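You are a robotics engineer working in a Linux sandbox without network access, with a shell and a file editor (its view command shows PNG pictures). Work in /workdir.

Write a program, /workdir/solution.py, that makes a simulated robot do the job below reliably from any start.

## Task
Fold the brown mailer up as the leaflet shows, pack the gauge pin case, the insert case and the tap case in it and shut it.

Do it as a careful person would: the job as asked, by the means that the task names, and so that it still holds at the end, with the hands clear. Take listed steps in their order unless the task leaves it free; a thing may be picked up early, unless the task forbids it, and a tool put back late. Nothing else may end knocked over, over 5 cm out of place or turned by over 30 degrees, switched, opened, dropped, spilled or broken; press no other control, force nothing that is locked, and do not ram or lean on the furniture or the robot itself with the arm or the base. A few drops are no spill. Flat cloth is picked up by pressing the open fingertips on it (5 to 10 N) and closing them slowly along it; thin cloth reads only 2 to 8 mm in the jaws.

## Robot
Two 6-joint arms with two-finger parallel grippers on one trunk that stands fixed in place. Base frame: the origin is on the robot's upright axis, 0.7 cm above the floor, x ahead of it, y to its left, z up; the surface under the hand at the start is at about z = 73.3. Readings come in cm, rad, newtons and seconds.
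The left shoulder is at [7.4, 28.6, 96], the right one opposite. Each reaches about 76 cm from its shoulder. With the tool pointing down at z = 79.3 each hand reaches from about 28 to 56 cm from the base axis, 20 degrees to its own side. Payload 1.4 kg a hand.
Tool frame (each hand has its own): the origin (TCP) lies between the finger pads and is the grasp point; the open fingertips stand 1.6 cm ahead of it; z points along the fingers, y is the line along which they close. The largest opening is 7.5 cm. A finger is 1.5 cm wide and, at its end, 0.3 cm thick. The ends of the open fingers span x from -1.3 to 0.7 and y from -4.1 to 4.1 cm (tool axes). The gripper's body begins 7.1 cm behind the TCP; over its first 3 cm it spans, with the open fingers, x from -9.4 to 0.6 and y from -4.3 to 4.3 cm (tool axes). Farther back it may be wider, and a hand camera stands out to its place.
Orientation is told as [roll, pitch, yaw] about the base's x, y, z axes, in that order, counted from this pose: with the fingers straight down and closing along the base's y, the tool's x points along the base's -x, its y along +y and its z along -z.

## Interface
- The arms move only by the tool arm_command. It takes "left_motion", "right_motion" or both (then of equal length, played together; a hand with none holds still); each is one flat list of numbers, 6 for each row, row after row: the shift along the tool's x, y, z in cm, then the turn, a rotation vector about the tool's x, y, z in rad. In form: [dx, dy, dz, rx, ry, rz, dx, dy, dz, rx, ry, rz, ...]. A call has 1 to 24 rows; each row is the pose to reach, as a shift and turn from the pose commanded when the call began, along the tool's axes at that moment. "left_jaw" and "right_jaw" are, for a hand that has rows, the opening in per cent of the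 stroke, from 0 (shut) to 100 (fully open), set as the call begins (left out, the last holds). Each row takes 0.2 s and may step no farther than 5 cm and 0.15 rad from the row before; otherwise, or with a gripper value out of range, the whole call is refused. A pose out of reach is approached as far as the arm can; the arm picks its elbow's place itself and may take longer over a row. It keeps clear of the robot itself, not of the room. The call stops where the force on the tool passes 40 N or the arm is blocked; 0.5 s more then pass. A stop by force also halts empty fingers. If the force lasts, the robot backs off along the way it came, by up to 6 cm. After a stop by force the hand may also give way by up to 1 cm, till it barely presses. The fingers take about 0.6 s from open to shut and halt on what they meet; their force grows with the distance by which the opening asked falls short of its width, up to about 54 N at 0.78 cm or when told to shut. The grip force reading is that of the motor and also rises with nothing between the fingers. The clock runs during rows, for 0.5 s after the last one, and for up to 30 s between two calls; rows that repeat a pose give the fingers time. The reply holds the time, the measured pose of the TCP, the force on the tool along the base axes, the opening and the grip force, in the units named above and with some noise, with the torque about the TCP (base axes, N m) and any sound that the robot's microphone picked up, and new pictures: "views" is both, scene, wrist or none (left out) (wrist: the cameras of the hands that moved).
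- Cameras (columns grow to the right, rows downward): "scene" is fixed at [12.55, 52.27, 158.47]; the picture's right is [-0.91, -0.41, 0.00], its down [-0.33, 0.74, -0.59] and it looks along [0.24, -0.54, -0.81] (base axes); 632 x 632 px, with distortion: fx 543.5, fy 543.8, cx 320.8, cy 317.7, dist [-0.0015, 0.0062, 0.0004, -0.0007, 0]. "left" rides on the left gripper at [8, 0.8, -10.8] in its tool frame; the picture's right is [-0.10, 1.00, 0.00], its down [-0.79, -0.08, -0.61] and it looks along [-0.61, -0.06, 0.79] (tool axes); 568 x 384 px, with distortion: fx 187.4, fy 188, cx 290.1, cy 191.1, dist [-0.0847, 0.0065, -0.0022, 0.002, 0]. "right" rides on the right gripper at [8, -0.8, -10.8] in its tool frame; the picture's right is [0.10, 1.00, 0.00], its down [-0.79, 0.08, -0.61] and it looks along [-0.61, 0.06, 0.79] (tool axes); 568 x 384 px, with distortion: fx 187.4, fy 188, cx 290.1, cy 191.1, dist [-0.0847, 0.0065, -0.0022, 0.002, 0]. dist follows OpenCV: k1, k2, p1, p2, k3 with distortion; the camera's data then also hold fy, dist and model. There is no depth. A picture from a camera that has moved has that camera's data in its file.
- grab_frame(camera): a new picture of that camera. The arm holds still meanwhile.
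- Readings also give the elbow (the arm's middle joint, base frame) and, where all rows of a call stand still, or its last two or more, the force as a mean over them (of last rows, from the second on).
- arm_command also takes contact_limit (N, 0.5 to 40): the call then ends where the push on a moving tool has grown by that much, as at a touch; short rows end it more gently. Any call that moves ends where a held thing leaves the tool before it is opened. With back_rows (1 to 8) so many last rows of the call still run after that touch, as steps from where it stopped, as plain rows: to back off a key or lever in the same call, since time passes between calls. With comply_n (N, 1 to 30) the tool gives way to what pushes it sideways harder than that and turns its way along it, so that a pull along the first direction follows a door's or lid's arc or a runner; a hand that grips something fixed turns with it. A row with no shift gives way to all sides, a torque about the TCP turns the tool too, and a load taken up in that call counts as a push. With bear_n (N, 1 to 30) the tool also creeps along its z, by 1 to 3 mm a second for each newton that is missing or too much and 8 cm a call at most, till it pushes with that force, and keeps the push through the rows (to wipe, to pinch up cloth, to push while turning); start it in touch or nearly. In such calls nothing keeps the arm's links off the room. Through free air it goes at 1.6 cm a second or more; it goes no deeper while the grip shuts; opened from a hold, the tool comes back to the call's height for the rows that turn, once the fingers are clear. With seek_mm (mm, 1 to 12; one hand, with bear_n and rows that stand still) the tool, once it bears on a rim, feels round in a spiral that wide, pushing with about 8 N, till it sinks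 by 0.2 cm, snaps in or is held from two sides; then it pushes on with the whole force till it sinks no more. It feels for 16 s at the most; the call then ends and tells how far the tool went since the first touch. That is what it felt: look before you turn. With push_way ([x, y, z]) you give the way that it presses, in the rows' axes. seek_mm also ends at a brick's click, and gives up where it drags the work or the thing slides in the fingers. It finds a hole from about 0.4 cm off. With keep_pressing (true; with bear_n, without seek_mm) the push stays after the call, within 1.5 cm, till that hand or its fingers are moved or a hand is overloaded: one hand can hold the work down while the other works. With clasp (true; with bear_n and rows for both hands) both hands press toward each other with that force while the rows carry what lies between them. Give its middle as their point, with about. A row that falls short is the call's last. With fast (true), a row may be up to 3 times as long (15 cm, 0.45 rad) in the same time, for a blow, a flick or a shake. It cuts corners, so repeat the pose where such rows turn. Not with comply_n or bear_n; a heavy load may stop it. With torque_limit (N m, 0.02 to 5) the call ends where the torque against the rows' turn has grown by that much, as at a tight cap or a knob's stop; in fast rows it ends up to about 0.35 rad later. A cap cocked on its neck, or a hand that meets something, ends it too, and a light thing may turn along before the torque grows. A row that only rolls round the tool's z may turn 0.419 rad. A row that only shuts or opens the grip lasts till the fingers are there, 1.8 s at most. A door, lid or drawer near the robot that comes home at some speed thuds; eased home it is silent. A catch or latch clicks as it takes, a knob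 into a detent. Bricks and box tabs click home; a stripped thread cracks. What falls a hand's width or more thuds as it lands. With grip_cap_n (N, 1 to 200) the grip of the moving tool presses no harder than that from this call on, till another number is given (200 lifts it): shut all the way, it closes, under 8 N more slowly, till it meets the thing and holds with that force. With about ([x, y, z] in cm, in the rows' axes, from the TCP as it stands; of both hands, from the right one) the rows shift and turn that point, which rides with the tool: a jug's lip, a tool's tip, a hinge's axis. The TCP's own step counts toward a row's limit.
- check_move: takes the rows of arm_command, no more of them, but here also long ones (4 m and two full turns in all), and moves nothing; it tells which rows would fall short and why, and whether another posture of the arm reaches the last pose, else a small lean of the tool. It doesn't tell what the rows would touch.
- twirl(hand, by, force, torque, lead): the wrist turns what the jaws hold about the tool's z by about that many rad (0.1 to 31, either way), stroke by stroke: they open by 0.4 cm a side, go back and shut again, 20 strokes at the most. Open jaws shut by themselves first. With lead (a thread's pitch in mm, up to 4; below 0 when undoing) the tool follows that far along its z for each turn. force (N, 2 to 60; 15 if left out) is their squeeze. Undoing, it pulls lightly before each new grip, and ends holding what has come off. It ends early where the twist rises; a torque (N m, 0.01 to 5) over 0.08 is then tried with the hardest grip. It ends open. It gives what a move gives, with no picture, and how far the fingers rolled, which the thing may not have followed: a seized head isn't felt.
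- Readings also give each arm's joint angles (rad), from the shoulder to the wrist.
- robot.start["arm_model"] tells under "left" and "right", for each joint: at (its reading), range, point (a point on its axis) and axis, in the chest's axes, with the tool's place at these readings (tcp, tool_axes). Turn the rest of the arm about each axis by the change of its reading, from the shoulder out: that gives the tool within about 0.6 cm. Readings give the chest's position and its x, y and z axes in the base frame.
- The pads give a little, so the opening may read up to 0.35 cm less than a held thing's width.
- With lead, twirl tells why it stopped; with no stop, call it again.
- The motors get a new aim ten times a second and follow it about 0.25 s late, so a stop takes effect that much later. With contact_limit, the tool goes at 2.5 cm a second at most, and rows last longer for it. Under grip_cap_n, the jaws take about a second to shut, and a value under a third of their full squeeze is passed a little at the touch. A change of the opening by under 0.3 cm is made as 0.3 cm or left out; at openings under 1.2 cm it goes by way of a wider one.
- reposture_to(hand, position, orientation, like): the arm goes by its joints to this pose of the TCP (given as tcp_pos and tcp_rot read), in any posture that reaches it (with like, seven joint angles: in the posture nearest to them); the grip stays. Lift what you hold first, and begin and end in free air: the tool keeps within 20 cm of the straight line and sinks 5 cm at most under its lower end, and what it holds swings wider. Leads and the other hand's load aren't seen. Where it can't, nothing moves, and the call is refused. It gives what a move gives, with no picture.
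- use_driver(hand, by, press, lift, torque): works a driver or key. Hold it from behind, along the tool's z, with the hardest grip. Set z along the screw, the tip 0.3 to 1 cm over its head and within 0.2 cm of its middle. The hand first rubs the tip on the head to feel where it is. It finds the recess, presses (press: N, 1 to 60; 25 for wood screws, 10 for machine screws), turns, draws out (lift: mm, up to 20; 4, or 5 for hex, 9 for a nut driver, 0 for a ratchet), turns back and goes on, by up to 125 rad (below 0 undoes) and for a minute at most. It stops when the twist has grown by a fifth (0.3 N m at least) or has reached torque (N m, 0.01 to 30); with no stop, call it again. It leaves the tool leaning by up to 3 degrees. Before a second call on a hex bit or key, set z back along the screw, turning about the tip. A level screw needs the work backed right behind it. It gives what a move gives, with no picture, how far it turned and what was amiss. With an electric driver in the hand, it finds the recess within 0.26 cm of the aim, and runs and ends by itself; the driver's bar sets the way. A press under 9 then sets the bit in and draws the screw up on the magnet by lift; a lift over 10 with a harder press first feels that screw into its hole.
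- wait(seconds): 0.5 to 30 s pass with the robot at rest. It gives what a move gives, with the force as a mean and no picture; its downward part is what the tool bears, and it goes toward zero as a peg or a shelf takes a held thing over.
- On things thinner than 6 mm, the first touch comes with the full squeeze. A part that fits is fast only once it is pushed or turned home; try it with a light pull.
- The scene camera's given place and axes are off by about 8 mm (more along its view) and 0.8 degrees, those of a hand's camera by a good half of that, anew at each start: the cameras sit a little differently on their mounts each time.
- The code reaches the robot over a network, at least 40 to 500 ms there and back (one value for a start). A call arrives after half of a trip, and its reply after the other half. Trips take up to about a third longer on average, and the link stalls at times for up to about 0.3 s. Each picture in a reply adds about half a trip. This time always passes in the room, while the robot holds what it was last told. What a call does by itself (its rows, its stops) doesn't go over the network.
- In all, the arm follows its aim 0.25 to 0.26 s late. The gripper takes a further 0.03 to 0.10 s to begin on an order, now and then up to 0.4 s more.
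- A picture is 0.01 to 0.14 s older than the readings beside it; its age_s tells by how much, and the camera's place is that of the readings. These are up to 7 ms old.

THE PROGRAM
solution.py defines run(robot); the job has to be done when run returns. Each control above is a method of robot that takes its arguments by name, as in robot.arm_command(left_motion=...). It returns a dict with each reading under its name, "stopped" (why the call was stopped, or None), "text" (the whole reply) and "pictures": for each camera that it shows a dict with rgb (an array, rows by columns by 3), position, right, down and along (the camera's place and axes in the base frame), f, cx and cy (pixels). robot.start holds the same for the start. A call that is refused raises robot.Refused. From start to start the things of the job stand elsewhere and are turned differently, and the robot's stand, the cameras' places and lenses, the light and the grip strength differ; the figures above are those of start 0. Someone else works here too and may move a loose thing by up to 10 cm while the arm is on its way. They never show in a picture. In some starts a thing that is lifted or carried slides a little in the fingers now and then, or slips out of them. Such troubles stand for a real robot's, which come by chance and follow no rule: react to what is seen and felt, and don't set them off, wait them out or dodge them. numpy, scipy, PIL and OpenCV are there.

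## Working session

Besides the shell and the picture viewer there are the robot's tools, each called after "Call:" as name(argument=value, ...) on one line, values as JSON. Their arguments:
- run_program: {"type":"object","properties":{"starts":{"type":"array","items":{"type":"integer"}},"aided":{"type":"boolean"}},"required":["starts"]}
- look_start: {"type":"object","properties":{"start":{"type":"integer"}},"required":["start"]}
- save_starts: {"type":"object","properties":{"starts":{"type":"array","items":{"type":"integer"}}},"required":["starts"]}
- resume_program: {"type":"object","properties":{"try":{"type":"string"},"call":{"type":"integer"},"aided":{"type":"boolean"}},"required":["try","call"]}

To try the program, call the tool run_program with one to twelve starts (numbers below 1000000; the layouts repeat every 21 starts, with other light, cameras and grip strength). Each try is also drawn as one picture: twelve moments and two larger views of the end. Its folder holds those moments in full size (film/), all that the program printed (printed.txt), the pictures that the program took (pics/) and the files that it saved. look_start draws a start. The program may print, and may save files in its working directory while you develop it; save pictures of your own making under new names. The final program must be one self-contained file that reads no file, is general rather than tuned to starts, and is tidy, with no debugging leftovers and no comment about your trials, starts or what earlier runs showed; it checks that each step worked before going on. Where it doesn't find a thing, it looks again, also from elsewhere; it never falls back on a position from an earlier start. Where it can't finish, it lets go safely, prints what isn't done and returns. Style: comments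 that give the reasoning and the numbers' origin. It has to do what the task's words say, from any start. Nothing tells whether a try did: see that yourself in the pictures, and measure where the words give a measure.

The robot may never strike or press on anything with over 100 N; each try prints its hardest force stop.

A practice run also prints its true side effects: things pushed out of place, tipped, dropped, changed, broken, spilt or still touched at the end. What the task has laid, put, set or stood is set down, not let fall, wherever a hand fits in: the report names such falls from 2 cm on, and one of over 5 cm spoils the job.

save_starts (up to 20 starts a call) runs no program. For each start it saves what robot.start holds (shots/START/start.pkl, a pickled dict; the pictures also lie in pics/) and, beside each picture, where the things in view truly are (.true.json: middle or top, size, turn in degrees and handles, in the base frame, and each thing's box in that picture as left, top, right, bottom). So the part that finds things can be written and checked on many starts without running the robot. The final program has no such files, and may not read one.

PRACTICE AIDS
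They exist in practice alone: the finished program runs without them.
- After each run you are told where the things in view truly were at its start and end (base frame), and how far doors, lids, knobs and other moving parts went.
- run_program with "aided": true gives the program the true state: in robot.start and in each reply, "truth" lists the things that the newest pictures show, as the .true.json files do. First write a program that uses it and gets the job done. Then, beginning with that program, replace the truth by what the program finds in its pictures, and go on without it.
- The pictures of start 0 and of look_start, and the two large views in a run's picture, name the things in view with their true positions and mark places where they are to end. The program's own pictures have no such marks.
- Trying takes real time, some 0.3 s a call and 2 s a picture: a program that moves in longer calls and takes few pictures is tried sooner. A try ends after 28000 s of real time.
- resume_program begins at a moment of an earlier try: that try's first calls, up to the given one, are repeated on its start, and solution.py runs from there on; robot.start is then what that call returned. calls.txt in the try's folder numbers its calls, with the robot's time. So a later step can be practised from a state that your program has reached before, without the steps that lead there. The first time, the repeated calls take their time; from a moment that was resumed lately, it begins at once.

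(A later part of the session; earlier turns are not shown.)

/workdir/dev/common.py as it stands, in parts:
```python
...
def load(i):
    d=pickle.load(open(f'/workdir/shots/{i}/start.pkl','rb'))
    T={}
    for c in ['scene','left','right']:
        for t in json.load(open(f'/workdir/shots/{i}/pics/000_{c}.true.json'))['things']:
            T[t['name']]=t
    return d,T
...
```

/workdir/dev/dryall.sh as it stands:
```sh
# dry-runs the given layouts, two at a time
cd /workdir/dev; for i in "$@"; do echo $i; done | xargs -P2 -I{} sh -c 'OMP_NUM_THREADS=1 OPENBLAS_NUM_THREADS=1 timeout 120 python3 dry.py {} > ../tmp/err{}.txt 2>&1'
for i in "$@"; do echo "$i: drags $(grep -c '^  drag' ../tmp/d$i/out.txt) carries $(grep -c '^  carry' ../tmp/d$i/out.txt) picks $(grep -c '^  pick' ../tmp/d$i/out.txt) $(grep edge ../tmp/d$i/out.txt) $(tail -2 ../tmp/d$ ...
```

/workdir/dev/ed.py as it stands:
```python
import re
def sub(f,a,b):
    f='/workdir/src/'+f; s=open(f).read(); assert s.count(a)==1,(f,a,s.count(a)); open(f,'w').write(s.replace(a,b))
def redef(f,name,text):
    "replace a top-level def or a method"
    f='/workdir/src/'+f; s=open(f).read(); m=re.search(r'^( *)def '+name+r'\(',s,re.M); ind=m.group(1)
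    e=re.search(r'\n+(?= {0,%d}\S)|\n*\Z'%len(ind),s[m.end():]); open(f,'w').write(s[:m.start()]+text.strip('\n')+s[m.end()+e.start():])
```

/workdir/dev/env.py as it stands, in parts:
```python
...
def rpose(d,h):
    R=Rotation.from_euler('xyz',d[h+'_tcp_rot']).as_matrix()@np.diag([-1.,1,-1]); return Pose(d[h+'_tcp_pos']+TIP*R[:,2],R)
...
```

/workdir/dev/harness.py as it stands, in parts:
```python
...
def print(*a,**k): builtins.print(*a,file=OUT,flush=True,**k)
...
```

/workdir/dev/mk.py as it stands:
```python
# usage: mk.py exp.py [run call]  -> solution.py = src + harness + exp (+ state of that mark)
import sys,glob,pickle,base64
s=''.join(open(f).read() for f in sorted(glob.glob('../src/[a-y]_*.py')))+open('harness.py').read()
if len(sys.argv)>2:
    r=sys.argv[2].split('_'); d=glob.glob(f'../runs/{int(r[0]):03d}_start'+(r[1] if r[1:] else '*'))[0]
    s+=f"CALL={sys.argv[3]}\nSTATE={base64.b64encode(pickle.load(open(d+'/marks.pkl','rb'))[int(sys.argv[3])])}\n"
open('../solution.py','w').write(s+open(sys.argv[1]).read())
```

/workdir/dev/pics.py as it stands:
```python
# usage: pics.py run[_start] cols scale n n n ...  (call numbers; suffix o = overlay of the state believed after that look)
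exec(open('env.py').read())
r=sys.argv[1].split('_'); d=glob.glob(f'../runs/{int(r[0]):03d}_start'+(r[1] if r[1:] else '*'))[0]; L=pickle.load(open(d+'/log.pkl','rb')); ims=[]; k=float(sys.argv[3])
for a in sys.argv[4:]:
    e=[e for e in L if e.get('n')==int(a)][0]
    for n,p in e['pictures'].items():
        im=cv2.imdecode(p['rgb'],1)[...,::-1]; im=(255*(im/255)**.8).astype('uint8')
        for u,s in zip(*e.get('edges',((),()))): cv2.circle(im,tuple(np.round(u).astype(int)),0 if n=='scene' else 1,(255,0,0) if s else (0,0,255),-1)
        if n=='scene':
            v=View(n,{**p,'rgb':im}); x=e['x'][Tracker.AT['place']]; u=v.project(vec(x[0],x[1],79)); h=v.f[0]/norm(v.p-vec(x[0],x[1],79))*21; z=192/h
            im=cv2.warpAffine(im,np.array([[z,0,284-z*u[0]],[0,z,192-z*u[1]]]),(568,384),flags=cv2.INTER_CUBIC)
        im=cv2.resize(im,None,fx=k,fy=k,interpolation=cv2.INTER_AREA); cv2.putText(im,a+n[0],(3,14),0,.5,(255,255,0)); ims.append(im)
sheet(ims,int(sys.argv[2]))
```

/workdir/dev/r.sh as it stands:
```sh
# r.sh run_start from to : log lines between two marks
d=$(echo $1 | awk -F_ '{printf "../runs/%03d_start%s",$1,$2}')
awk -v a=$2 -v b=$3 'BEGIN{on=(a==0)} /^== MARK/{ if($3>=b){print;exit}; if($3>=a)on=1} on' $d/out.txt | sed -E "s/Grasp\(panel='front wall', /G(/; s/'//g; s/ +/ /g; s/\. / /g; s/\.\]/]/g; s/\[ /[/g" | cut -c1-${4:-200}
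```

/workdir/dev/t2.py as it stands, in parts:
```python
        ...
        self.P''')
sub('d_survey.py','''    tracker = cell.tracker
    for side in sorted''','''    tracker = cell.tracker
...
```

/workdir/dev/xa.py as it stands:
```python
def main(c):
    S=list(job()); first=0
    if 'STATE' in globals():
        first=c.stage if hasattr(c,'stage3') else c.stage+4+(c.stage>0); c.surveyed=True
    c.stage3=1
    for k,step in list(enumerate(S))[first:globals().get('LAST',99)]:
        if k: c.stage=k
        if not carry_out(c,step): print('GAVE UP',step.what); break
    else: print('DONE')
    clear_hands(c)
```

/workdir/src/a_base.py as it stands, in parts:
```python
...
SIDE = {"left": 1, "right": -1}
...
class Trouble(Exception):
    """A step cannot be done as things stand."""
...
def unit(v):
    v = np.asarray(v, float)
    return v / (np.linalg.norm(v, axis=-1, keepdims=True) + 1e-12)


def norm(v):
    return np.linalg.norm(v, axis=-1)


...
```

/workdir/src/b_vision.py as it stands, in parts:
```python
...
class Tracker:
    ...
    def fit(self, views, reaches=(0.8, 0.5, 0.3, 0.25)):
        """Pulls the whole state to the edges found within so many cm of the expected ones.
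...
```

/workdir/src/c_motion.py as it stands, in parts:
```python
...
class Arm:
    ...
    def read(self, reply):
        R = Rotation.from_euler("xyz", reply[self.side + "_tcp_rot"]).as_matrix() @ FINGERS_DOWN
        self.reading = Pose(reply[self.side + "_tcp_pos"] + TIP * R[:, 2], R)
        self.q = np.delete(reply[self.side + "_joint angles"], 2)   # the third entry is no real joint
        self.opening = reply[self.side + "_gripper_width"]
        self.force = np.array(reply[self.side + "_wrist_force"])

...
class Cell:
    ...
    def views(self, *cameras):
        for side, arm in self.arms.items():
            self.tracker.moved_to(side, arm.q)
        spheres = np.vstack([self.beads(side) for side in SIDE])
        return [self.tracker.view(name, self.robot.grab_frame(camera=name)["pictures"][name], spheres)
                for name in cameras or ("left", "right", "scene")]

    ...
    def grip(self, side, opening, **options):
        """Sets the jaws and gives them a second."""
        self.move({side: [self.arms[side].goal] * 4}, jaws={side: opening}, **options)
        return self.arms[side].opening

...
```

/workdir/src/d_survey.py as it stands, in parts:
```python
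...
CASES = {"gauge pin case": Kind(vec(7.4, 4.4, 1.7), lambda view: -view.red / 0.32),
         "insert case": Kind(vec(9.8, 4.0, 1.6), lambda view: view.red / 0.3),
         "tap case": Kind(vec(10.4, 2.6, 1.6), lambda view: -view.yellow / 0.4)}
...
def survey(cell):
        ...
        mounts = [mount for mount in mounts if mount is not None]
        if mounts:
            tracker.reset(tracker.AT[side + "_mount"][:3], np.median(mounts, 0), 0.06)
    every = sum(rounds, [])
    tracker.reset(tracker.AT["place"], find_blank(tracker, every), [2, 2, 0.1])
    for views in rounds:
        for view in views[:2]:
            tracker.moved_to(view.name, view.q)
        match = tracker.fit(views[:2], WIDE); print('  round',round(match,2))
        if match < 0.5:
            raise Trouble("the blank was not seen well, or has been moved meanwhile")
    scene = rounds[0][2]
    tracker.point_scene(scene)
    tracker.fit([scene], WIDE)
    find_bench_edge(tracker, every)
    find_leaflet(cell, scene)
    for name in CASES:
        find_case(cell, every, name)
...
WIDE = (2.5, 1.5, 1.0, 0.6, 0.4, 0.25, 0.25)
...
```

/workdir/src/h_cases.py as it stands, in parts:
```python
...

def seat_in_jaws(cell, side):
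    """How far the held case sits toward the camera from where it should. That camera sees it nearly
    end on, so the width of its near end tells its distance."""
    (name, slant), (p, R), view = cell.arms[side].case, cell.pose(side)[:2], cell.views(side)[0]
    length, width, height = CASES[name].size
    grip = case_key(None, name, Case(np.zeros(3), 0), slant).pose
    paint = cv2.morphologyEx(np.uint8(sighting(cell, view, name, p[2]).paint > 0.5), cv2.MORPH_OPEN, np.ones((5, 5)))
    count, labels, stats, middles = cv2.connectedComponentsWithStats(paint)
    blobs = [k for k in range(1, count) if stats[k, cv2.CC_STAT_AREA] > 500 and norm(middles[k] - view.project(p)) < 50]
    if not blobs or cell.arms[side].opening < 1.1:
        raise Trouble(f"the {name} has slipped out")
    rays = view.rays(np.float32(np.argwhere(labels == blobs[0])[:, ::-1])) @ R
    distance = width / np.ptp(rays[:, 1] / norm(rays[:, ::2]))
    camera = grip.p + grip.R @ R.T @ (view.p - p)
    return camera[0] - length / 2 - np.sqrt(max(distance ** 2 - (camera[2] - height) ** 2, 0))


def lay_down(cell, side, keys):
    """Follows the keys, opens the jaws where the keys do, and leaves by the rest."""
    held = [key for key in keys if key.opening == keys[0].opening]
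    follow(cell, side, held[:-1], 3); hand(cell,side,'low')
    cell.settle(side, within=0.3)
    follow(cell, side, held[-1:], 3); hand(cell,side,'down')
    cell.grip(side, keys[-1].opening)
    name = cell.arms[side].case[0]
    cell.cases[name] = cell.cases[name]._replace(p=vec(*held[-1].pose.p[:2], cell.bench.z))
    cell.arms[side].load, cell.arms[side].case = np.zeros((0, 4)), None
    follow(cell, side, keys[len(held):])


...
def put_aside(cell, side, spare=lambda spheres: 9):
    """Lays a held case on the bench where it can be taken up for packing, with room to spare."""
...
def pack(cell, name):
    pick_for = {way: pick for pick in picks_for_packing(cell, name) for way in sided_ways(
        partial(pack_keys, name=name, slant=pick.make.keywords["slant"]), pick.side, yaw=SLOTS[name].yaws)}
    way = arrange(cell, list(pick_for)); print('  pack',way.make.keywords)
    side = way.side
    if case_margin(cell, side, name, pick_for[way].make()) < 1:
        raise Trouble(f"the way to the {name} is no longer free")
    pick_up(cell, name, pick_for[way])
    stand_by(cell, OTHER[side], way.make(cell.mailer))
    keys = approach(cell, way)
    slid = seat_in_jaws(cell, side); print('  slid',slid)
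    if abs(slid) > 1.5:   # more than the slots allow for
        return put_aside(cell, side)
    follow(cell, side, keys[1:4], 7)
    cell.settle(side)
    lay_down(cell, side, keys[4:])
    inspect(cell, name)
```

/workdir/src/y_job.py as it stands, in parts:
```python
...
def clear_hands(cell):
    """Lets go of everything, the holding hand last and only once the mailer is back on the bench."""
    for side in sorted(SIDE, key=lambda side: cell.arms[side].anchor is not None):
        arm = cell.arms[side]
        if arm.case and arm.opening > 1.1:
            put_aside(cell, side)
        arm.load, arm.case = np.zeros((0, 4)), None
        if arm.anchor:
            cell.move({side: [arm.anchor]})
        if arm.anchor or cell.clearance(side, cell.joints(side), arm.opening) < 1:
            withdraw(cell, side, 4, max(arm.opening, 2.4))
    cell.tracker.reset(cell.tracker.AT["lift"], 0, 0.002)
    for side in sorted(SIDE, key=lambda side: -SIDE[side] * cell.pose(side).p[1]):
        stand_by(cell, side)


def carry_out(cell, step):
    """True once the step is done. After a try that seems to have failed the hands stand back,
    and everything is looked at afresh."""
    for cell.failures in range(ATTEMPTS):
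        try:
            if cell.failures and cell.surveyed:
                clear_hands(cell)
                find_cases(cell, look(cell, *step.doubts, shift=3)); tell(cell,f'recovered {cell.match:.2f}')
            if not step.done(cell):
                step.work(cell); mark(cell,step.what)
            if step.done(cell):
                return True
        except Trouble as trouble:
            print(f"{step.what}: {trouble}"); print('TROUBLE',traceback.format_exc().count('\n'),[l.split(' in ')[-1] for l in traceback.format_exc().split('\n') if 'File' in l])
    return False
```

```bash
cd /workdir/dev && sh r.sh 59_10 21 102 170; cat ../src/f_walls.py | sed -n 1,80p; cat st.py; python3 st.py 59_10 62 68 left
```

```text
== MARK 21 find the mailer t 34.2 cpu 4
 pick tap case right {slant: 20, flip: 3.141592653589793, tilt: 0, room: 2.6}
 cs 25 tap c 0.74 [55.8 -23.1] 101 | [56.7, -22.7, 74.3] 101.0 0
 29 r gripped 20.8 at [31.4 4.5 0.4] err [0.1 0.1 0 ] [0 -0 0] F [1 7 5] T [-13 10 -6] w 2.57
 34 r down at [44.1 -1 0.3] err [-0.1 -0 -0 ] [-0 0 0] F [0 1 2] T [-7 7 -3] w 2.57
 cs 37 tap c 0.74 [54.8 -37 ] 173 | [55.2, -36.9, 74.3] 172.0 0
 drag [41.32 4.96 -70.73] [44 4 -40] goal [44 4 -40]
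 >> 49 dragged 0.97 [44 3.9 73.7] -45 | 45.0 3.7 73.7 -46.0 0 
 pry left {lean: 12, along: -5, camera: -1}
 61 l press at [-5.5 -8.1 -0.1] err [-0.5 -0.2 -0.2] [-1 1 0] F [-2 -0 20] T [-9 19 -13] w 7.48
 62 l squeeze 12.8 at [-5.5 -8.2 -0.1] err [-0.5 -0.3 -0.3] [-1 1 0] F [0 -2 21] T [63 23 -2] w 6.7
 63 l roll at [-5.4 -8.2 -0.1] err [-0.4 -0.3 -0.4] [1 1 0] F [1 -3 24] T [105 16 7] w 6.7
 64 l roll at [-5.5 -8.1 0.2] err [-0.5 -0.3 -0.3] [-0 1 0] F [-2 -2 21] T [94 17 15] w 6.67
 65 l roll at [-5.5 -8 0.7] err [-0.5 -0.2 -0.4] [1 1 -0] F [-1 -3 22] T [94 23 10] w 6.55
 66 l roll at [-5.5 -7.8 1.1] err [-0.5 -0.2 -0.5] [1 1 -0] F [-2 -2 23] T [79 22 0] w 6.06
 !! 67 stopped in row 2 (left hand): the force on the tool passed its limit at 40 N (the readings are from after the stop); the commanded pose is now the measured one
pry the front wall up: the left hand was stopped
TROUBLE 10 [carry_out, pry, follow]
 >> 76 recovered 0.94 [43.9 4 73.7] -46 | 45.0 3.7 73.7 -46.0 0 FW=6/8
 pry left {lean: 12, along: -5, camera: -1}
 87 l press at [-5.4 -8.3 -0.2] err [-0.4 -0.4 -0.3] [-1 1 0] F [3 1 21] T [-24 32 -1] w 7.42
 88 l squeeze 14.8 at [-5.4 -8.4 -0.2] err [-0.4 -0.6 -0.4] [-1 1 -0] F [2 -1 23] T [61 26 -6] w 6.24
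 89 l roll at [-5.6 -8.4 -0.3] err [-0.6 -0.6 -0.5] [-1 1 -0] F [-0 -3 26] T [99 22 0] w 6.23
 90 l roll at [-5.3 -8.4 0.2] err [-0.3 -0.5 -0.3] [-1 1 -0] F [-1 -1 22] T [78 23 4] w 6.22
 91 l roll at [-5.4 -8.4 0.7] err [-0.4 -0.6 -0.4] [-2 1 -0] F [0 -1 21] T [68 34 -3] w 5.51
 92 l roll at [-5.4 -8.2 1.1] err [-0.4 -0.6 -0.5] [-2 1 -0] F [-0 -3 21] T [58 27 -1] w 5.36
 93 l roll at [-5.4 -7.8 1.5] err [-0.4 -0.5 -0.7] [-1 1 -1] F [1 -3 20] T [53 27 0] w 5.34
 94 l roll at [-5.5 -7.4 1.7] err [-0.5 -0.5 -0.9] [0 1 -1] F [-1 -4 21] T [44 20 -11] w 5.33
 95 l roll at [-5.6 -7 2 ] err [-0.6 -0.5 -1 ] [1 1 -1] F [-1 -5 21] T [34 13 -14] w 5.32
 96 l roll at [-5.5 -6.5 2.4] err [-0.5 -0.5 -0.8] [-0 2 -1] F [5 -1 22] T [22 22 -23] w 4.88
 >> 102 0.86 [44.3 4.3 73.7] -46 | 45.4 4.0 73.7 -47.0 0 FW=41/44
== MARK 102 pry the front wall up t 170.9 cpu 11


# ------------------------------------------------------------------ the front and back walls

# A crease that is held folded for DWELL seconds keeps about 0.65 of what lay beyond its first
# 15 degrees. So a wall stays upright only after a fold to some 150 degrees.
ELASTIC, KEPT, DWELL = 15.0, 0.65, 15.0
PRIED = 16.0   # from this angle on a finger gets under a wall's edge


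def rest_after(angle):
    return KEPT * max(angle - ELASTIC, 0)


def crease_moment(angle, length):
    """What it takes (N cm) to fold a crease on at this angle; felt at the wrist on the front wall."""
    return length * np.interp(angle, (0, ELASTIC, 180), (0, 0.65, 1.8))


def expect_rest(cell, folded):
    cell.tracker.assume({name: max(rest_after(angle), cell.mailer.angles[name])
                         for name, angle in folded.angles.items() if angle > cell.mailer.angles[name] + 5}, 8)


def pry_keys(mailer, along, camera, lean, top=62):
    """Raises the front wall's free edge. One open finger presses the floor down near the crease,
    the other squeezes against the cut edge, and the hand rolls over the first."""
    outward, beside, inside = vec(0, -1, 0), vec(camera, 0, 0), 0.8

    def key(roll, press, outer, lift=0.0):
        """outer is the part of the press that the outer finger bears."""
        angle = max(roll + np.degrees(np.arcsin(inside * sind(roll) / HEIGHT)), mailer.angles["front wall"])
        opening = inside * cosd(roll) + HEIGHT * cosd(angle - roll)
        half = opening / 2 * (cosd(roll) * outward + sind(roll) * UP)
        tip = vec(along, inside - HALF_DEPTH, lift + HALF_CARD + 0.25 * sind(max(roll, 0)) + 0.55 * sind(lean))
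        fingers = cosd(lean) * (sind(roll) * outward - cosd(roll) * UP) - sind(lean) * beside
        return Key(mailer.pose(tip + half, fingers, beside, -press * UP, np.cross(half, UP) * (press - 2 * outer)),
                   opening + 0.9 * (roll < 0), mailer.bent({"front wall": angle}))

    # At -2.4 degrees one fingertip is on the card and the other on the bench. Both slide a little as
    # the jaws shut, which evens out their load. 22 N then keep the inner one from sliding on.
    return [key(-2.4, 0, 0, 1.5), key(-2.4, 0, 0), key(-2.4, 18, 6), key(0, 22, 0),
            *(key(roll, 22, -2.5) for roll in np.linspace(4, top, 7))]


def pry(cell):
    way = arrange(cell, ways(pry_keys, lean=(12, 0), along=(-5, 5), camera=(-1, 1)), front_ways()); print('  pry',way.side,way.make.keywords)
    side = way.side
    stand_by(cell, OTHER[side], way.make(cell.mailer))
    keys = approach(cell, way)
    follow(cell, side, keys[1:3]); hand(cell,side,'press')
    cell.grip(side, 0, grip_cap_n=16); hand(cell,side,f'squeeze {cell.reply[side+"_grasp_force"]}')
    # The pause after each step lets the jaws take up their slack.
    for reached in range(3, len(keys)):
        follow(cell, side, [keys[reached]], 6); hand(cell,side,'roll')
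        if cell.arms[side].opening < HEIGHT - 1.3:   # the edge has slipped out
            break
    else:
        cell.wait(DWELL)
    # Rolled back this far, the outer finger lets the wall spring back without pressing it down.
    cell.move({side: [shifted(keys[max(reached - 3, 3)].pose, 0)]}, 8, {side: STROKE})
    withdraw(cell, side, 3)
    expect_rest(cell, keys[reached].mailer)
    look(cell, anywhere("front wall", 0, 60), shift=2); tell(cell,f'{cell.match:.2f}')


def twist_keys(mailer, name, grasp, start, yielding=0, top=154):
    """Folds a pinched wall over, pressing down so that the bench takes the crease's moment."""
    keys = []
    for angle in np.linspace(start, top, 7):
        shape = mailer.bent({grasp.panel: -yielding * max(angle - 90, 0) / (top - 90), name: angle})
        keys.append(Key(grasp_pose(shape, grasp, 0, 8, crease_moment(angle, 19) / 6), 0.3, shape))
    shape = mailer.bent({name: 88})
    return keys + [Key(grasp_pose(shape, grasp, back), 2.6, shape) for back in (0, 4)]


def fold_keys(mailer, name, grasp, opening, yielding=0, least=30):
    """The hand clears the bench from `least` degrees on. A wall that is lower is scooped up by its edge."""
    angle, edge = mailer.angles[name], PANELS[name].outward * (HALF_DEPTH + HEIGHT)
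    shape = mailer.bent({name: max(angle, least)})
# st.py run from to hand : readings in the mailer's believed frame
exec(open('logs.py').read())
L=pickle.load(open(rundir(sys.argv[1])+'/log.pkl','rb')); h=sys.argv[4]; t=Tracker.__new__(Tracker); t.bench=Bench()
t.x=[e for e in L if 'x' in e][0]['x']; t.refresh()
for e in L[1:]:
    if 'x' in e: t.x=e['x']; t.refresh()
    if int(sys.argv[2])<=e['n']<=int(sys.argv[3]):
        if 'x' in e: print(e['n'],*e['pictures'],end='; '); continue
        M=t.mailer; c=chain(h,rq(e,h)+t.offset(h)); print(e['n'],e['time_s'],((c.p-M.p)@M.R).round(1),(c.R[:,2]@M.R).round(2),'F',(e[h+'_wrist_force']@M.R).round(),'T',(e[h+'_torque']@M.R*100).round(),e[h+'_gripper_width'],rq(e,h))
62 107.4 [-5.3 -8.5 -0.1] [ 0.2   0.02 -0.98] F [ 0. -2. 21.] T [63. 23. -2.] 6.7 [0.81 0.73 1.76 0.39 1.59 0.  ]
63 108.3 [-5.3 -8.4 -0.1] [ 0.2   0.01 -0.98] F [ 1. -3. 24.] T [105.  16.   7.] 6.7 [0.8  0.73 1.76 0.39 1.58 0.  ]
64 109.6 [-5.4 -8.4  0.2] [ 0.19 -0.07 -0.98] F [-2. -2. 21.] T [94. 17. 15.] 6.67 [ 0.76  0.73  1.75  0.41  1.49 -0.02]
65 110.7 [-5.4 -8.2  0.8] [ 0.19 -0.22 -0.96] F [-1. -3. 22.] T [94. 23. 10.] 6.55 [ 0.69  0.74  1.72  0.45  1.33 -0.07]
66 111.7 [-5.4 -8.   1.2] [ 0.19 -0.38 -0.9 ] F [-2. -2. 23.] T [79. 22.  0.] 6.06 [ 0.61  0.78  1.68  0.5   1.15 -0.12]
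67 112.9 [-5.2 -8.2  1.9] [ 0.19 -0.53 -0.82] F [5. 4. 2.] T [-4.  6. -9.] 5.32 [ 0.55  0.83  1.62  0.57  0.98 -0.17]
68 113.7 [-5.3 -8.2  1.9] [ 0.19 -0.53 -0.82] F [-0.  1.  4.] T [ 8.  1. -3.] 5.32 [ 0.55  0.83  1.62  0.57  0.98 -0.17]
```

```bash
cd /workdir/dev && cat > sl.py <<'EOF'
# slides of held cases in the jaws, from truth
exec(open('logs.py').read())
np.set_printoptions(precision=1,suppress=True); n_=0
for d in sorted(sum([glob.glob('../runs/'+a) for a in sys.argv[1:]],[])):
    L=pickle.load(open(d+'/log.pkl','rb')); held={}
    for e in L[1:]:
        T={t['name']:t for t in e.get('truth') or []}
        for h in SIDE:
            if e[h+'_grasp_force']>10 and e[h+'_gripper_width']>2.2 or h in held and e[h+'_grasp_force']>5:
                P=rpose(e,h)
                for n in CASES:
                    if n in T and (held[h][0]==n if h in held else norm(P.p-T[n]['centre'])<3.5):
                        held.setdefault(h,(n,[],P.R))[1].append((e['n'],(T[n]['centre']-P.p)@P.R,T[n]['tilt'],T[n]['centre'][2],e[h+'_gripper_width']))
            elif h in held:
                n,S,R=held.pop(h); n_+=1; ax=unit(R[:,0]*[1,1,0])
                for a,b in zip(S,S[1:]):
                    dd=R@(b[1]-a[1])
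                    if (abs(dd[2])>0.45 or norm(dd)>1.0) and a[4]>1: print(d[8:],n[:3],b[0],f'along {dd@ax:.1f} up {dd[2]:.1f} tilt {a[2]}->{b[2]} z {a[3]-S[0][3]:.1f}->{b[3]-S[0][3]:.1f} w {b[4]}')
print(n_)
EOF
python3 sl.py '049*' '051*' '053*' '059*'
```

```text
049_start0 gau 302 along 0.5 up 0.1 tilt 0->1 z 5.9->2.7 w 4.38
049_start0 gau 613 along -0.7 up -0.0 tilt 1->12 z 5.4->5.6 w 4.38
049_start0 gau 629 along -0.0 up -0.7 tilt 13->14 z 3.5->5.3 w 4.35
049_start0 gau 630 along 0.7 up -0.0 tilt 14->6 z 5.3->2.0 w 4.35
049_start0 gau 648 along -0.7 up 0.2 tilt 1->12 z 3.1->6.0 w 4.38
049_start0 gau 663 along 0.6 up -0.2 tilt 12->1 z 3.5->3.0 w 4.38
049_start0 gau 679 along -0.6 up 0.1 tilt 0->12 z 3.5->6.2 w 4.38
049_start0 gau 692 along 0.7 up -0.5 tilt 13->5 z 6.1->2.2 w 4.35
049_start0 gau 710 along -0.7 up 0.1 tilt 1->13 z 3.0->6.0 w 4.38
049_start0 gau 722 along 0.6 up -0.3 tilt 13->1 z 3.4->3.1 w 4.38
049_start0 gau 738 along -0.6 up 0.2 tilt 1->13 z 2.9->5.9 w 4.38
049_start0 gau 749 along 0.7 up -0.1 tilt 13->2 z 5.2->2.7 w 4.38
049_start0 gau 763 along -0.6 up 0.2 tilt 1->13 z 2.9->5.9 w 4.38
049_start0 gau 776 along 0.6 up -0.3 tilt 13->1 z 3.1->2.7 w 4.35
049_start0 gau 793 along -0.7 up 0.2 tilt 1->12 z 3.0->6.3 w 4.38
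049_start0 gau 807 along 0.6 up -0.2 tilt 13->1 z 3.7->2.9 w 4.38
049_start0 gau 826 along -0.7 up 0.2 tilt 1->12 z 6.5->6.4 w 4.38
049_start0 gau 838 along 0.6 up -0.3 tilt 12->1 z 3.5->2.7 w 4.38
049_start11 gau 672 along 0.1 up 0.5 tilt 13->13 z 7.4->3.4 w 4.37
049_start11 gau 674 along 0.3 up 0.2 tilt 13->0 z 5.9->3.1 w 4.37
053_start13 gau 556 along 0.0 up 0.3 tilt 0->1 z 7.0->3.3 w 4.5
053_start13 ins 619 along -0.0 up -0.5 tilt 14->14 z 4.1->7.5 w 3.99
053_start13 tap 685 along 0.2 up -0.5 tilt 4->3 z 2.9->7.3 w 2.55
053_start15 tap 328 along 1.6 up -0.5 tilt 2->30 z 5.0->30.7 w 2.57
053_start15 tap 329 along -0.5 up 0.9 tilt 30->1 z 30.7->5.5 w 2.57
053_start16 tap 172 along 0.1 up 0.2 tilt 1->1 z 5.9->6.6 w 2.58
053_start16 ins 675 along 1.1 up -0.2 tilt 1->13 z 3.3->3.8 w 3.99
053_start17 tap 701 along 0.4 up 0.1 tilt 1->4 z 3.6->6.0 w 2.56
053_start6 gau 551 along 0.0 up -0.7 tilt 12->12 z 3.7->6.9 w 4.38
053_start8 gau 558 along -0.3 up 0.0 tilt 3->12 z 4.8->5.5 w 4.35
053_start8 tap 685 along 1.0 up 0.5 tilt 1->4 z 6.3->3.0 w 2.54
053_start8 tap 693 along -0.9 up -0.3 tilt 4->0 z 3.2->6.3 w 2.54
053_start8 tap 713 along 0.9 up 0.5 tilt 1->4 z 3.1->3.1 w 2.54
053_start8 tap 723 along -1.0 up -0.3 tilt 4->2 z 3.2->6.2 w 2.54
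053_start8 tap 743 along 1.1 up 0.1 tilt 1->4 z 3.0->5.6 w 2.54
053_start8 tap 753 along 0.5 up -0.4 tilt 4->3 z 3.0->6.8 w 2.54
059_start10 ins 601 along 0.7 up -0.3 tilt 1->13 z 6.0->9.5 w 3.97
059_start10 ins 609 along -0.4 up 0.5 tilt 14->0 z 3.8->6.7 w 3.97
059_start10 ins 639 along -0.7 up 0.5 tilt 14->1 z 3.9->6.6 w 3.97
059_start15 ins 631 along 0.9 up -0.4 tilt 0->13 z 3.4->3.7 w 3.98
059_start18 ins 606 along -0.9 up 0.4 tilt 0->12 z 6.4->5.2 w 3.97
059_start19 gau 595 along 0.1 up 0.5 tilt 4->25 z 4.8->23.0 w 4.38
059_start19 tap 713 along 0.2 up -0.6 tilt 4->5 z 3.0->6.4 w 2.52
059_start8 gau 564 along -0.4 up 0.2 tilt 3->13 z 4.8->5.0 w 4.37
059_start8 tap 672 along 1.0 up 0.0 tilt 1->3 z 3.0->5.7 w 2.54
118
```

```bash
cd /workdir/dev && cat > /tmp/e5.py <<'EOF'
exec(open('ed.py').read())
F='h_cases.py'
s=open('../src/'+F).read(); a=s.index('def seat_in_jaws'); b=s.index('def lay_down'); open('../src/'+F,'w').write(s[:a]+s[b:])
sub(F,'''    slid = seat_in_jaws(cell, side); print('  slid',slid)
    if abs(slid) > 1.5:   # more than the slots allow for
        return put_aside(cell, side)
''','''    if cell.arms[side].opening < 1.1:
        raise Trouble(f"the {name} has slipped out")
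''')
sub('y_job.py',"if arm.case and arm.opening > 1.1:","if arm.case and cell.grip(side, 0) > 1.1:")
EOF
python3 /tmp/e5.py; cat ../runs/059*/out.txt ../runs/053*/out.txt | grep '>>' | grep -o ' [01]\.[0-9][0-9] \[' | cut -c2-4 | sort | uniq -c | tr '\n' ' '; grep -h '>>' ../runs/059*/out.txt ../runs/053*/out.txt | grep ' 0\.[0-5][0-9] \[' | cut -c1-150; grep -h round ../runs/059*/out.txt | awk '{printf "%s ",$2}'
```

```text
      1 0.2       5 0.4      11 0.5      31 0.6      74 0.7     203 0.8     102 0.9   >> 211 carried 0.56 [44.5  4.  73.2] -90 | 44.2 4.0 73.4 -90.0 0 FW=84/83 BW=89/84 RFE=-18/-14 RBE=-22/-22? LFE=-18/-14 LBE=-17/-17 LLW=-10/-12
  >> 217 carried 0.52 [44.4  8.2 73.4] -89 | 45.7 7.3 73.1 -91.0 0 FW=83/83 BW=87/83 RFE=-21/-12 RBE=-14/-28? LFE=-20/-16 LBE=-10/-9 LLW=-5/-5
  >> 237 carried 0.46 [44.1 -4.8 74.5] -89 | 43.9 -4.1 74.5 -88.0 0 FW=83/82 BW=87/82 RFE=-24/-20 RBE=-14/-28? LFE=-24/-15 LBE=-10/-10 LLW=-11/-5
  >> 317 carried 0.57 [44.3  3.9 73.3] -90 | 44.5 3.6 73.2 -91.0 0 FW=90/89 BW=84/78 RFE=-24/-16 RBE=-10/-10? RLW=-4/-4? LFE=91/92 LBE=-13/-13
  >> 214 carried 0.56 [48.4  7.8 75.1] -90 | 49.4 8.4 75.1 -89.0 0 FW=83/81 BW=88/84 RFE=-26/-16 RBE=-12/-10? RLW=-7/-6? LFE=-26/-21 LBE=-13/-13
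  >> 62 0.50 [40.2  7.  73.8] -39 | 41.3 6.9 73.7 -40.0 0 FW=29/35
  >> 91 recovered 0.40 [34.7  8.  73.6] -33 | 41.3 7.6 73.7 -31.0 0 FW=45/35
  >> 102 dragged 0.41 [39.1  7.7 73.5] -27 | 45.4 7.3 73.7 -27.0 0 FW=44/35
  >> 127 0.46 [38.4  4.1 73.6] -31 | 44.9 3.7 73.7 -30.0 0 FW=105/90 RFE=-16/-21 LFE=-22/-21
  >> 181 carried 0.29 [ 36.  -12.   73.6] -62 | 37.9 -11.7 73.7 -61.0 0 FW=106/90 RFE=-16/-21 LFE=-25/-21
  >> 282 carried 0.44 [43.7 -8.1 73.6] -90 | 44.6 -8.3 73.7 -90.0 0 FW=82/83 BW=88/85 RFE=-16/-16 RBE=-14/0? LFE=-23/-14 LBE=-10/-10 LLW=-7/-7
  >> 193 carried 0.56 [46.4 -0.  74.1] -89 | 45.7 -0.8 74.2 -90.0 0 FW=83/82 BW=88/81 RFE=-21/-16 RBE=-14/-28? LFE=-23/-15 LBE=-11/-9 LLW=-5/-4
  >> 635 carried 0.54 [46.2  0.1 74.1] -120 | 45.5 -0.7 74.2 -119.0 0 FW=90/90 BW=89/90 RFE=93/90? RBE=91/90? ROW=88/90 RWT=86/87 RIW=93/92 LFE=91/90 
  >> 206 carried 0.58 [44.8  8.2 73.4] -89 | 46.2 7.3 73.1 -91.0 0 FW=83/82 BW=89/85 RFE=-20/-12 RBE=-21/-42? LFE=-20/-16 LBE=-18/-18 LLW=-13/-13
  >> 211 carried 0.50 [48.5  8.  73.4] -91 | 47.9 9.1 73.4 -89.0 0 FW=85/84 BW=88/83 RFE=-24/-14 RBE=-11/-10? RLW=-6/-6? LFE=-23/-17 LBE=-14/-14
  >> 278 carried 0.58 [44.2  8.2 75.3] -90 | 45.2 8.7 75.1 -89.0 0 FW=90/90 BW=86/82 RFE=-25/-16 RBE=-10/-10? RLW=-8/-7? LFE=88/88 LBE=-14/-13
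  >> 376 carried 0.52 [44.4  0.5 75.4] -90 | 45.5 1.3 75.1 -89.0 0 FW=90/90 BW=79/76 RFE=91/91 RBE=-11/-10? RLW=-8/-7? LFE=88/88 LBE=90/89
0.94 0.91 0.93 0.96 0.95 0.94 0.97 0.93 0.97 0.96 0.95 0.91 0.92 0.97 0.95 0.92 0.95 0.95 0.97 0.94 0.83 0.85 0.82 0.94 0.89 0.57 0.7 0.85 0.87 0.93 
```

```bash
cd /workdir/dev && python3 pics.py 59_8 3 0.75 3 4 5 6 7 8 9 10 | head -3; sed -n 175,428p ../src/b_vision.py
```

```text
    template = np.ones((2 * half * zoom + 1,) * 2, np.float32)
    cv2.fillConvexPoly(template, cv2.convexHull(np.int32(np.round((uv - uv[0] + half) * zoom))), 0)
    ticks = np.arange(-(half + reach) * zoom, (half + reach) * zoom + 1) / zoom
    patch = sample(np.exp(view.light), uv[0] + np.stack(np.meshgrid(ticks, ticks), -1))
    match = cv2.matchTemplate(patch, cv2.GaussianBlur(template, (0, 0), zoom), cv2.TM_CCOEFF_NORMED)
    _, score, _, at = cv2.minMaxLoc(match)
    return uv[0] + np.array(at) / zoom - reach, score


# ------------------------------------------------------------------ keeping track

class Bench:
    """The work top: its height, its near edge (x = edge + slope * y), and its free depth."""

    def __init__(self):
        self.z, self.edge, self.slope, self.depth = 74.0, 15.0, 0.0, 65.0

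    def inward(self, points):
        return points[..., 0] - self.edge - self.slope * points[..., 1]

    def holds(self, points):
        return (self.inward(points) > 1) & (self.inward(points) < self.depth) & (abs(points[..., 1] - 5) < 63)


def spans(**sizes):
    ends = np.cumsum(list(sizes.values()))
    return {name: np.arange(end - size, end) for (name, size), end in zip(sizes.items(), ends)}


class Tracker:
    """A Kalman filter over all that the pictures can tell.

    It holds each arm's joint offsets (a steady part, and one that drifts with the posture), how
    each camera sits, the bench's height, and the mailer's pose and crease angles.
    """

    AT = spans(left_offset=6, left_drift=6, left_mount=6, right_offset=6, right_drift=6, right_mount=6,
               scene=6, bench=1, place=3, lift=3, creases=len(CREASES))
    DRIFT = np.radians(vec(0.12, 0.15, 0.15, 0.25, 0.25, 0.3))

    def __init__(self, start, poses):
        self.bench = Bench()
        self.grey, self.given, self.posture = {}, {}, {}
        for name, picture in start["pictures"].items():
            view = View(name, picture)
            p, R = poses[name][:2] if name in SIDE else (np.zeros(3), np.eye(3))
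            self.given[name] = ((view.p - p) @ R, R.T @ view.R)
        self.begin()

    def begin(self):
        """Starts afresh, with the spreads that the robot's description names."""
        arm = np.r_[np.radians([0.7, 0.7, 0.7, 1.8, 1.8, 1.8]), self.DRIFT, [0.5] * 3, [0.007] * 3]
        spread = np.r_[arm, arm, [1.0] * 3, [0.014] * 3, 1.0, np.full(6 + len(CREASES), 0.002)]
        self.x = np.zeros(len(spread))
        self.x[self.AT["bench"]] = Bench().z
        self.P = np.diag(spread ** 2)
        self.refresh()

    def part(self, name):
        return self.x[self.AT[name]]

    def offset(self, side):
        """True joint angles minus their readings."""
        return self.part(side + "_offset") + self.part(side + "_drift")

    def refresh(self):
        (x, y, yaw), (lift, roll, pitch) = self.part("place"), self.part("lift")
        self.bench.z = self.part("bench")[0]
        self.mailer = Mailer(vec(x, y, self.bench.z + HALF_CARD + lift), turn([roll, pitch, 0]) @ turn(yaw * UP),
                             dict(zip(CREASES, np.degrees(self.part("creases")))))

    def reset(self, index, value, spread):
        self.x[index] = value
        self.P[index, :] = self.P[:, index] = 0
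        self.P[index, index] = np.square(spread)
        self.refresh()

    def crease_index(self, name):
        return self.AT["creases"][CREASES.index(name)]

    def assume(self, angles, spread=3.0):
        for name, angle in angles.items():
            self.reset(self.crease_index(name), np.radians(angle), np.radians(spread))

    def expect(self, mailer, spread):
        """Sets the floor's pose. Off the bench, its height and tilt are uncertain too."""
        lift = np.r_[mailer.p[2] - self.bench.z - HALF_CARD, turn_of(mailer.R @ turn(-mailer.place[2] * UP))[:2]]
        aloft = norm(lift * [1, 20, 20]) > 0.8
        self.reset(self.AT["place"], mailer.place, spread * vec(1, 1, 0.08))
        self.reset(self.AT["lift"], lift * aloft, vec(0.8, 0.06, 0.06) * aloft + 0.002)

    def moved_to(self, side, q):
        """The drift is forgotten over about a radian of joint travel."""
        keep = np.exp(-norm(q - self.posture.get(side, q)))
        at = self.AT[side + "_drift"]
        self.posture[side] = q
        self.x[at] *= keep
        self.P[at, :] *= keep
        self.P[:, at] *= keep
        self.P[at, at] += (1 - keep ** 2) * self.DRIFT ** 2

    def aim(self, view):
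        """Puts a view's camera where it is believed to be. Returns the state's entries that move
        it, and for each the twist (turn, shift of the origin) that it gives the camera."""
        p, R = self.given[view.name]
        if view.name in SIDE:
            arm = chain(view.name, view.q + self.offset(view.name))
            error, pivot, M = self.part(view.name + "_mount"), arm.p, arm.R
            view.p = pivot + M @ turn(error[3:]) @ (p + error[:3])
        else:
            error, M = self.part("scene"), np.eye(3)
            view.p = pivot = p + error[:3]
        view.R = M @ turn(error[3:]) @ R
        twists = np.r_[np.c_[np.zeros((3, 3)), M.T], np.c_[M.T, np.cross(pivot, M.T)]]
        if view.name not in SIDE:
            return self.AT["scene"], twists
        joints = np.c_[arm.axes, np.cross(arm.points, arm.axes)]
        return np.concatenate([self.AT[view.name + k] for k in ("_offset", "_drift", "_mount")]), \
            np.r_[joints, joints, twists]

    def view(self, name, picture, spheres):
        view = View(name, picture, self.grey.get(name))
        view.q = self.posture.get(name)
        self.aim(view)
        view.mask_out(spheres, self.bench)
        return view

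    def find_fingertips(self, view, opening):
        """The open fingertips, a known way apart, show where the camera sits on its hand."""
        self.aim(view)
        arm = chain(view.name, view.q + self.offset(view.name))
        found, scores = zip(*(fingertip_pixel(view, arm, opening, sign) for sign in (1, -1)))
        if min(scores) < 0.8:
            return None
        corners = arm.p + vec((0.55, opening / 2 + 0.07, 0), (0.55, -opening / 2 - 0.07, 0)) @ arm.R.T
        off_ray = [np.eye(3) - np.outer(ray, ray) for ray in view.rays(np.array(found))]
        camera = np.linalg.solve(sum(off_ray), sum(M @ corner for M, corner in zip(off_ray, corners)))
        return self.part(view.name + "_mount")[:3] + (camera - view.p) @ arm.R

    def search_place(self, views, shift, swing, panels=EVERY_PANEL):
        """Slides and turns the mailer by up to so much, till its panels show as card in all views."""
        mailer, rng = self.mailer, np.random.default_rng(0)
        points = mailer.spread(FACE_POINT, FACE_PANEL)[panels[FACE_PANEL]] - mailer.p
        span = vec(shift, shift, swing)
        tries = np.r_[np.zeros((1, 3)), rng.uniform(-1, 1, (int(200 + 40 * shift ** 2 * swing), 3)) * span]
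        for scatter in (1.2, 0.6, 0.3, 0):
            moved = points @ turn(tries[:, 2:] * UP).transpose(0, 2, 1) + mailer.p + (tries * [1, 1, 0])[:, None]
            votes = np.hstack([sample(view.vote, view.project(moved) / GRID) for view in views])
            # Bench where card should be speaks clearly; card may be any panel, so it counts less.
            score = np.minimum(votes, 0.25 * votes).sum(-1) - np.square(tries / span).sum(-1)
            best = tries[np.argsort(-score)[:12]]
            tries = np.r_[best, np.repeat(best, 25, 0) + rng.normal(0, scatter, (300, 3)) * [1, 1, 0.08]]
        self.x[self.AT["place"]] += best[0]
        self.refresh()

    def point_scene(self, view):
        """Turns the scene camera till the blank shows where it lies. From so far off, the error
        of its given axes can come to several cm, which is too much for a fit of edges."""
        state, middle = self.x.copy(), self.mailer.point(BLANK_MIDDLE)
        self.aim(view)
        self.search_place([view], 9, 0.03)
        state[self.AT["scene"][3:]] += np.cross(unit(self.mailer.point(BLANK_MIDDLE) - view.p), unit(middle - view.p))
        self.x = state
        self.refresh()

    def likeliest(self, views, shapes, moving):
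        """Of shapes that differ in the moving panels, the one that agrees best with the pictures."""
        scores = np.zeros(len(shapes))
        corners = np.concatenate([shape.point(PANELS[name].outline, name)
                                  for shape in shapes[::4] + shapes[-1:] for name in np.array(NAMES)[moving]])
        for view in views:
            rays, vote = view.rays(view.pixels).reshape(-1, 3), view.vote.ravel()
            middle = unit(unit(corners - view.p).mean(0))
            near = (vote != 0) & (rays @ middle > (unit(corners - view.p) @ middle).min() - 0.005)
            rays, vote, light = rays[near], vote[near], view.light[::GRID, ::GRID].ravel()[near]
            behind, steady = card_hits(self.mailer, view.p, rays, ~moving)
            pixel = norm(corners - view.p).mean() / view.f[0]
            for k, shape in enumerate(shapes):
                # Each panel should show as card, and in one shade; its edges should show as edges.
                depth, panel = card_hits(shape, view.p, rays, moving)
                panel = np.where(depth < behind, panel, steady)
                area = vote[panel >= 0].sum()
                for index in np.unique(panel[(panel >= 0) & (vote > 0.5)]):
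                    shades = light[(panel == index) & (vote > 0.5)]
                    area -= 0.8 * np.minimum(abs(shades - np.median(shades)) / 0.25, 1).sum()
                edges = visible_edges(shape, view, moving)
                distinct = np.unique(np.int32(edges.uv * pixel / 0.5) @ [1, 9999], return_index=True)[1]
                strength = edge_strength(view, edges, int(np.clip(0.15 / pixel, 2, 4))).max(1, initial=0)[distinct]
                scores[k] += area * (GRID * pixel) ** 2 + 0.6 * (np.minimum(strength, 1) - 0.5).sum()
        self.scores = scores #dbg
        return shapes[np.argmax(scores)]

    def choose(self, views, folds):
        """Of several settings of the same creases, takes the one that suits the pictures best."""
        best = self.likeliest(views, [self.mailer.bent(fold) for fold in folds], swinging(folds[0]))
        self.assume({name: best.angles[name] for name in folds[0]}, 4.0)

    def fit(self, views, reaches=(0.8, 0.5, 0.3, 0.25)):
        """Pulls the whole state to the edges found within so many cm of the expected ones.
        Returns the share of the outline that was found."""
        prior, known = self.x.copy(), np.linalg.inv(self.P)
        for reach in reaches:
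            H, g = known.copy(), known @ (prior - self.x)
            matched, expected = 0, 1
            for view in views:
                index, twists = self.aim(view)
                edges = visible_edges(self.mailer, view)
                if len(edges.uv) < 5:
                    continue
                miss, found = self.edge_misses(view, edges, reach)
                # Each edge point's motion across its line of sight, for each entry of the state.
                lever = np.c_[np.cross(edges.point, edges.across), edges.across]
                J = np.zeros((len(miss), len(self.x)))
                J[:, index] = -lever @ twists.T
                self.fill_mailer_columns(J, edges)
                # Neighbouring points err alike, so each counts as a ninth of a measurement.
                error = np.hypot(0.05, 0.5 * norm(edges.point - view.p) / view.f[0]) * np.where(edges.silhouette, 1, 2)
                weight = found / (1 + (miss / np.maximum(reach / 3, error)) ** 2) / (3 * error) ** 2
                H += J.T @ (J * weight[:, None])
                g += J.T @ (weight * miss)
                matched += (found & edges.silhouette & (abs(miss) < 0.2)).sum()
                expected += edges.silhouette.sum()
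            self.x += np.linalg.solve(H, g)
            self.refresh()
        self.P = np.linalg.inv(H)
        for view in views:
            self.aim(view)
        return matched / expected

    @staticmethod
    def edge_misses(view, edges, reach):
        """How far (cm) across each expected edge the best real one lies, and whether there is one."""
        scale = ((view.project(edges.point + 0.05 * edges.across) - edges.uv) * edges.normal).sum(-1) / 0.05
        limit = np.clip(reach * scale, 2.5, 30)
        steps = np.arange(-int(limit.max()) - 1, int(limit.max()) + 2)
        strength = edge_strength(view, edges, steps[-1])
        at = np.argmax(strength * np.maximum(1 - 0.5 * (steps / limit[:, None]) ** 2, 0) * (abs(steps) <= limit[:, None]), 1)
        rows, at = np.arange(len(at)), np.clip(at, 1, len(steps) - 2)
        before, peak, after = (strength[rows, at + k] for k in (-1, 0, 1))
        fraction = np.clip((after - before) / np.maximum(4 * peak - 2 * before - 2 * after, 1e-3), -1, 1)
        return (steps[at] + fraction) / scale, peak > 0.5

    def fill_mailer_columns(self, J, edges):
        mailer = self.mailer
        moment = np.cross(edges.point - mailer.p, edges.across)
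        J[:, self.AT["bench"]] = edges.across[:, 2:]
        J[:, self.AT["place"]] = np.c_[edges.across[:, :2], moment[:, 2]]
        J[:, self.AT["lift"]] = np.c_[edges.across[:, 2], moment[:, :2]]
        for name in CREASES:
            panel = PANELS[name]
            axis = mailer.frames[name][1] @ vec(panel.outward[1], -panel.outward[0], 0)
            on = CARRIED[name][edges.panel]
            arm = edges.point[on] - mailer.point(panel.outward * panel.crease, name)
            J[on, self.crease_index(name)] = np.cross(arm, edges.across[on]) @ axis
```

View /workdir/tmp/a.png

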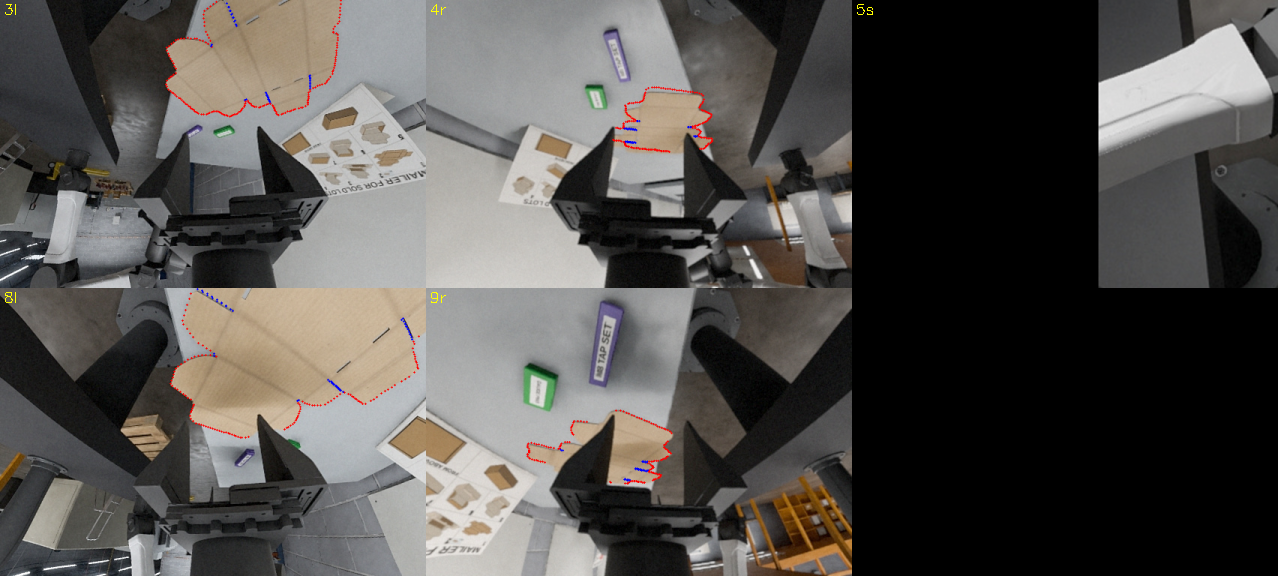

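```bash
cd /workdir/dev && cat > /tmp/e6.py <<'EOF'
exec(open('ed.py').read())
sub('d_survey.py','''        match = tracker.fit(views[:2], WIDE); print('  round',round(match,2))
        if match < 0.5:''','''        cell.match = tracker.fit(views[:2], WIDE); print('  round',round(cell.match,2))
        if cell.match < 0.5 - 0.05 * cell.failures:''')
sub('y_job.py','''            if step.done(cell):
                return True''','''            if step.done(cell) and (cell.match > 0.5 or cell.failures):
                return True''')
EOF
python3 /tmp/e6.py; python3 mk.py xa.py && timeout 570 sh dryall.sh 2 5 2>&1 | tail; cp -r ../src ../bak/src062
```

```text
2: drags 0 carries 6 picks 6   edge 20.5 -0.03 leaflet 72.0 DONE == MARK 509 end t 959.8999999999986 cpu 51 
5: drags 0 carries 6 picks 5   edge 31.5 0.15 leaflet 81.0 DONE == MARK 498 end t 960.9999999999992 cpu 29 
```

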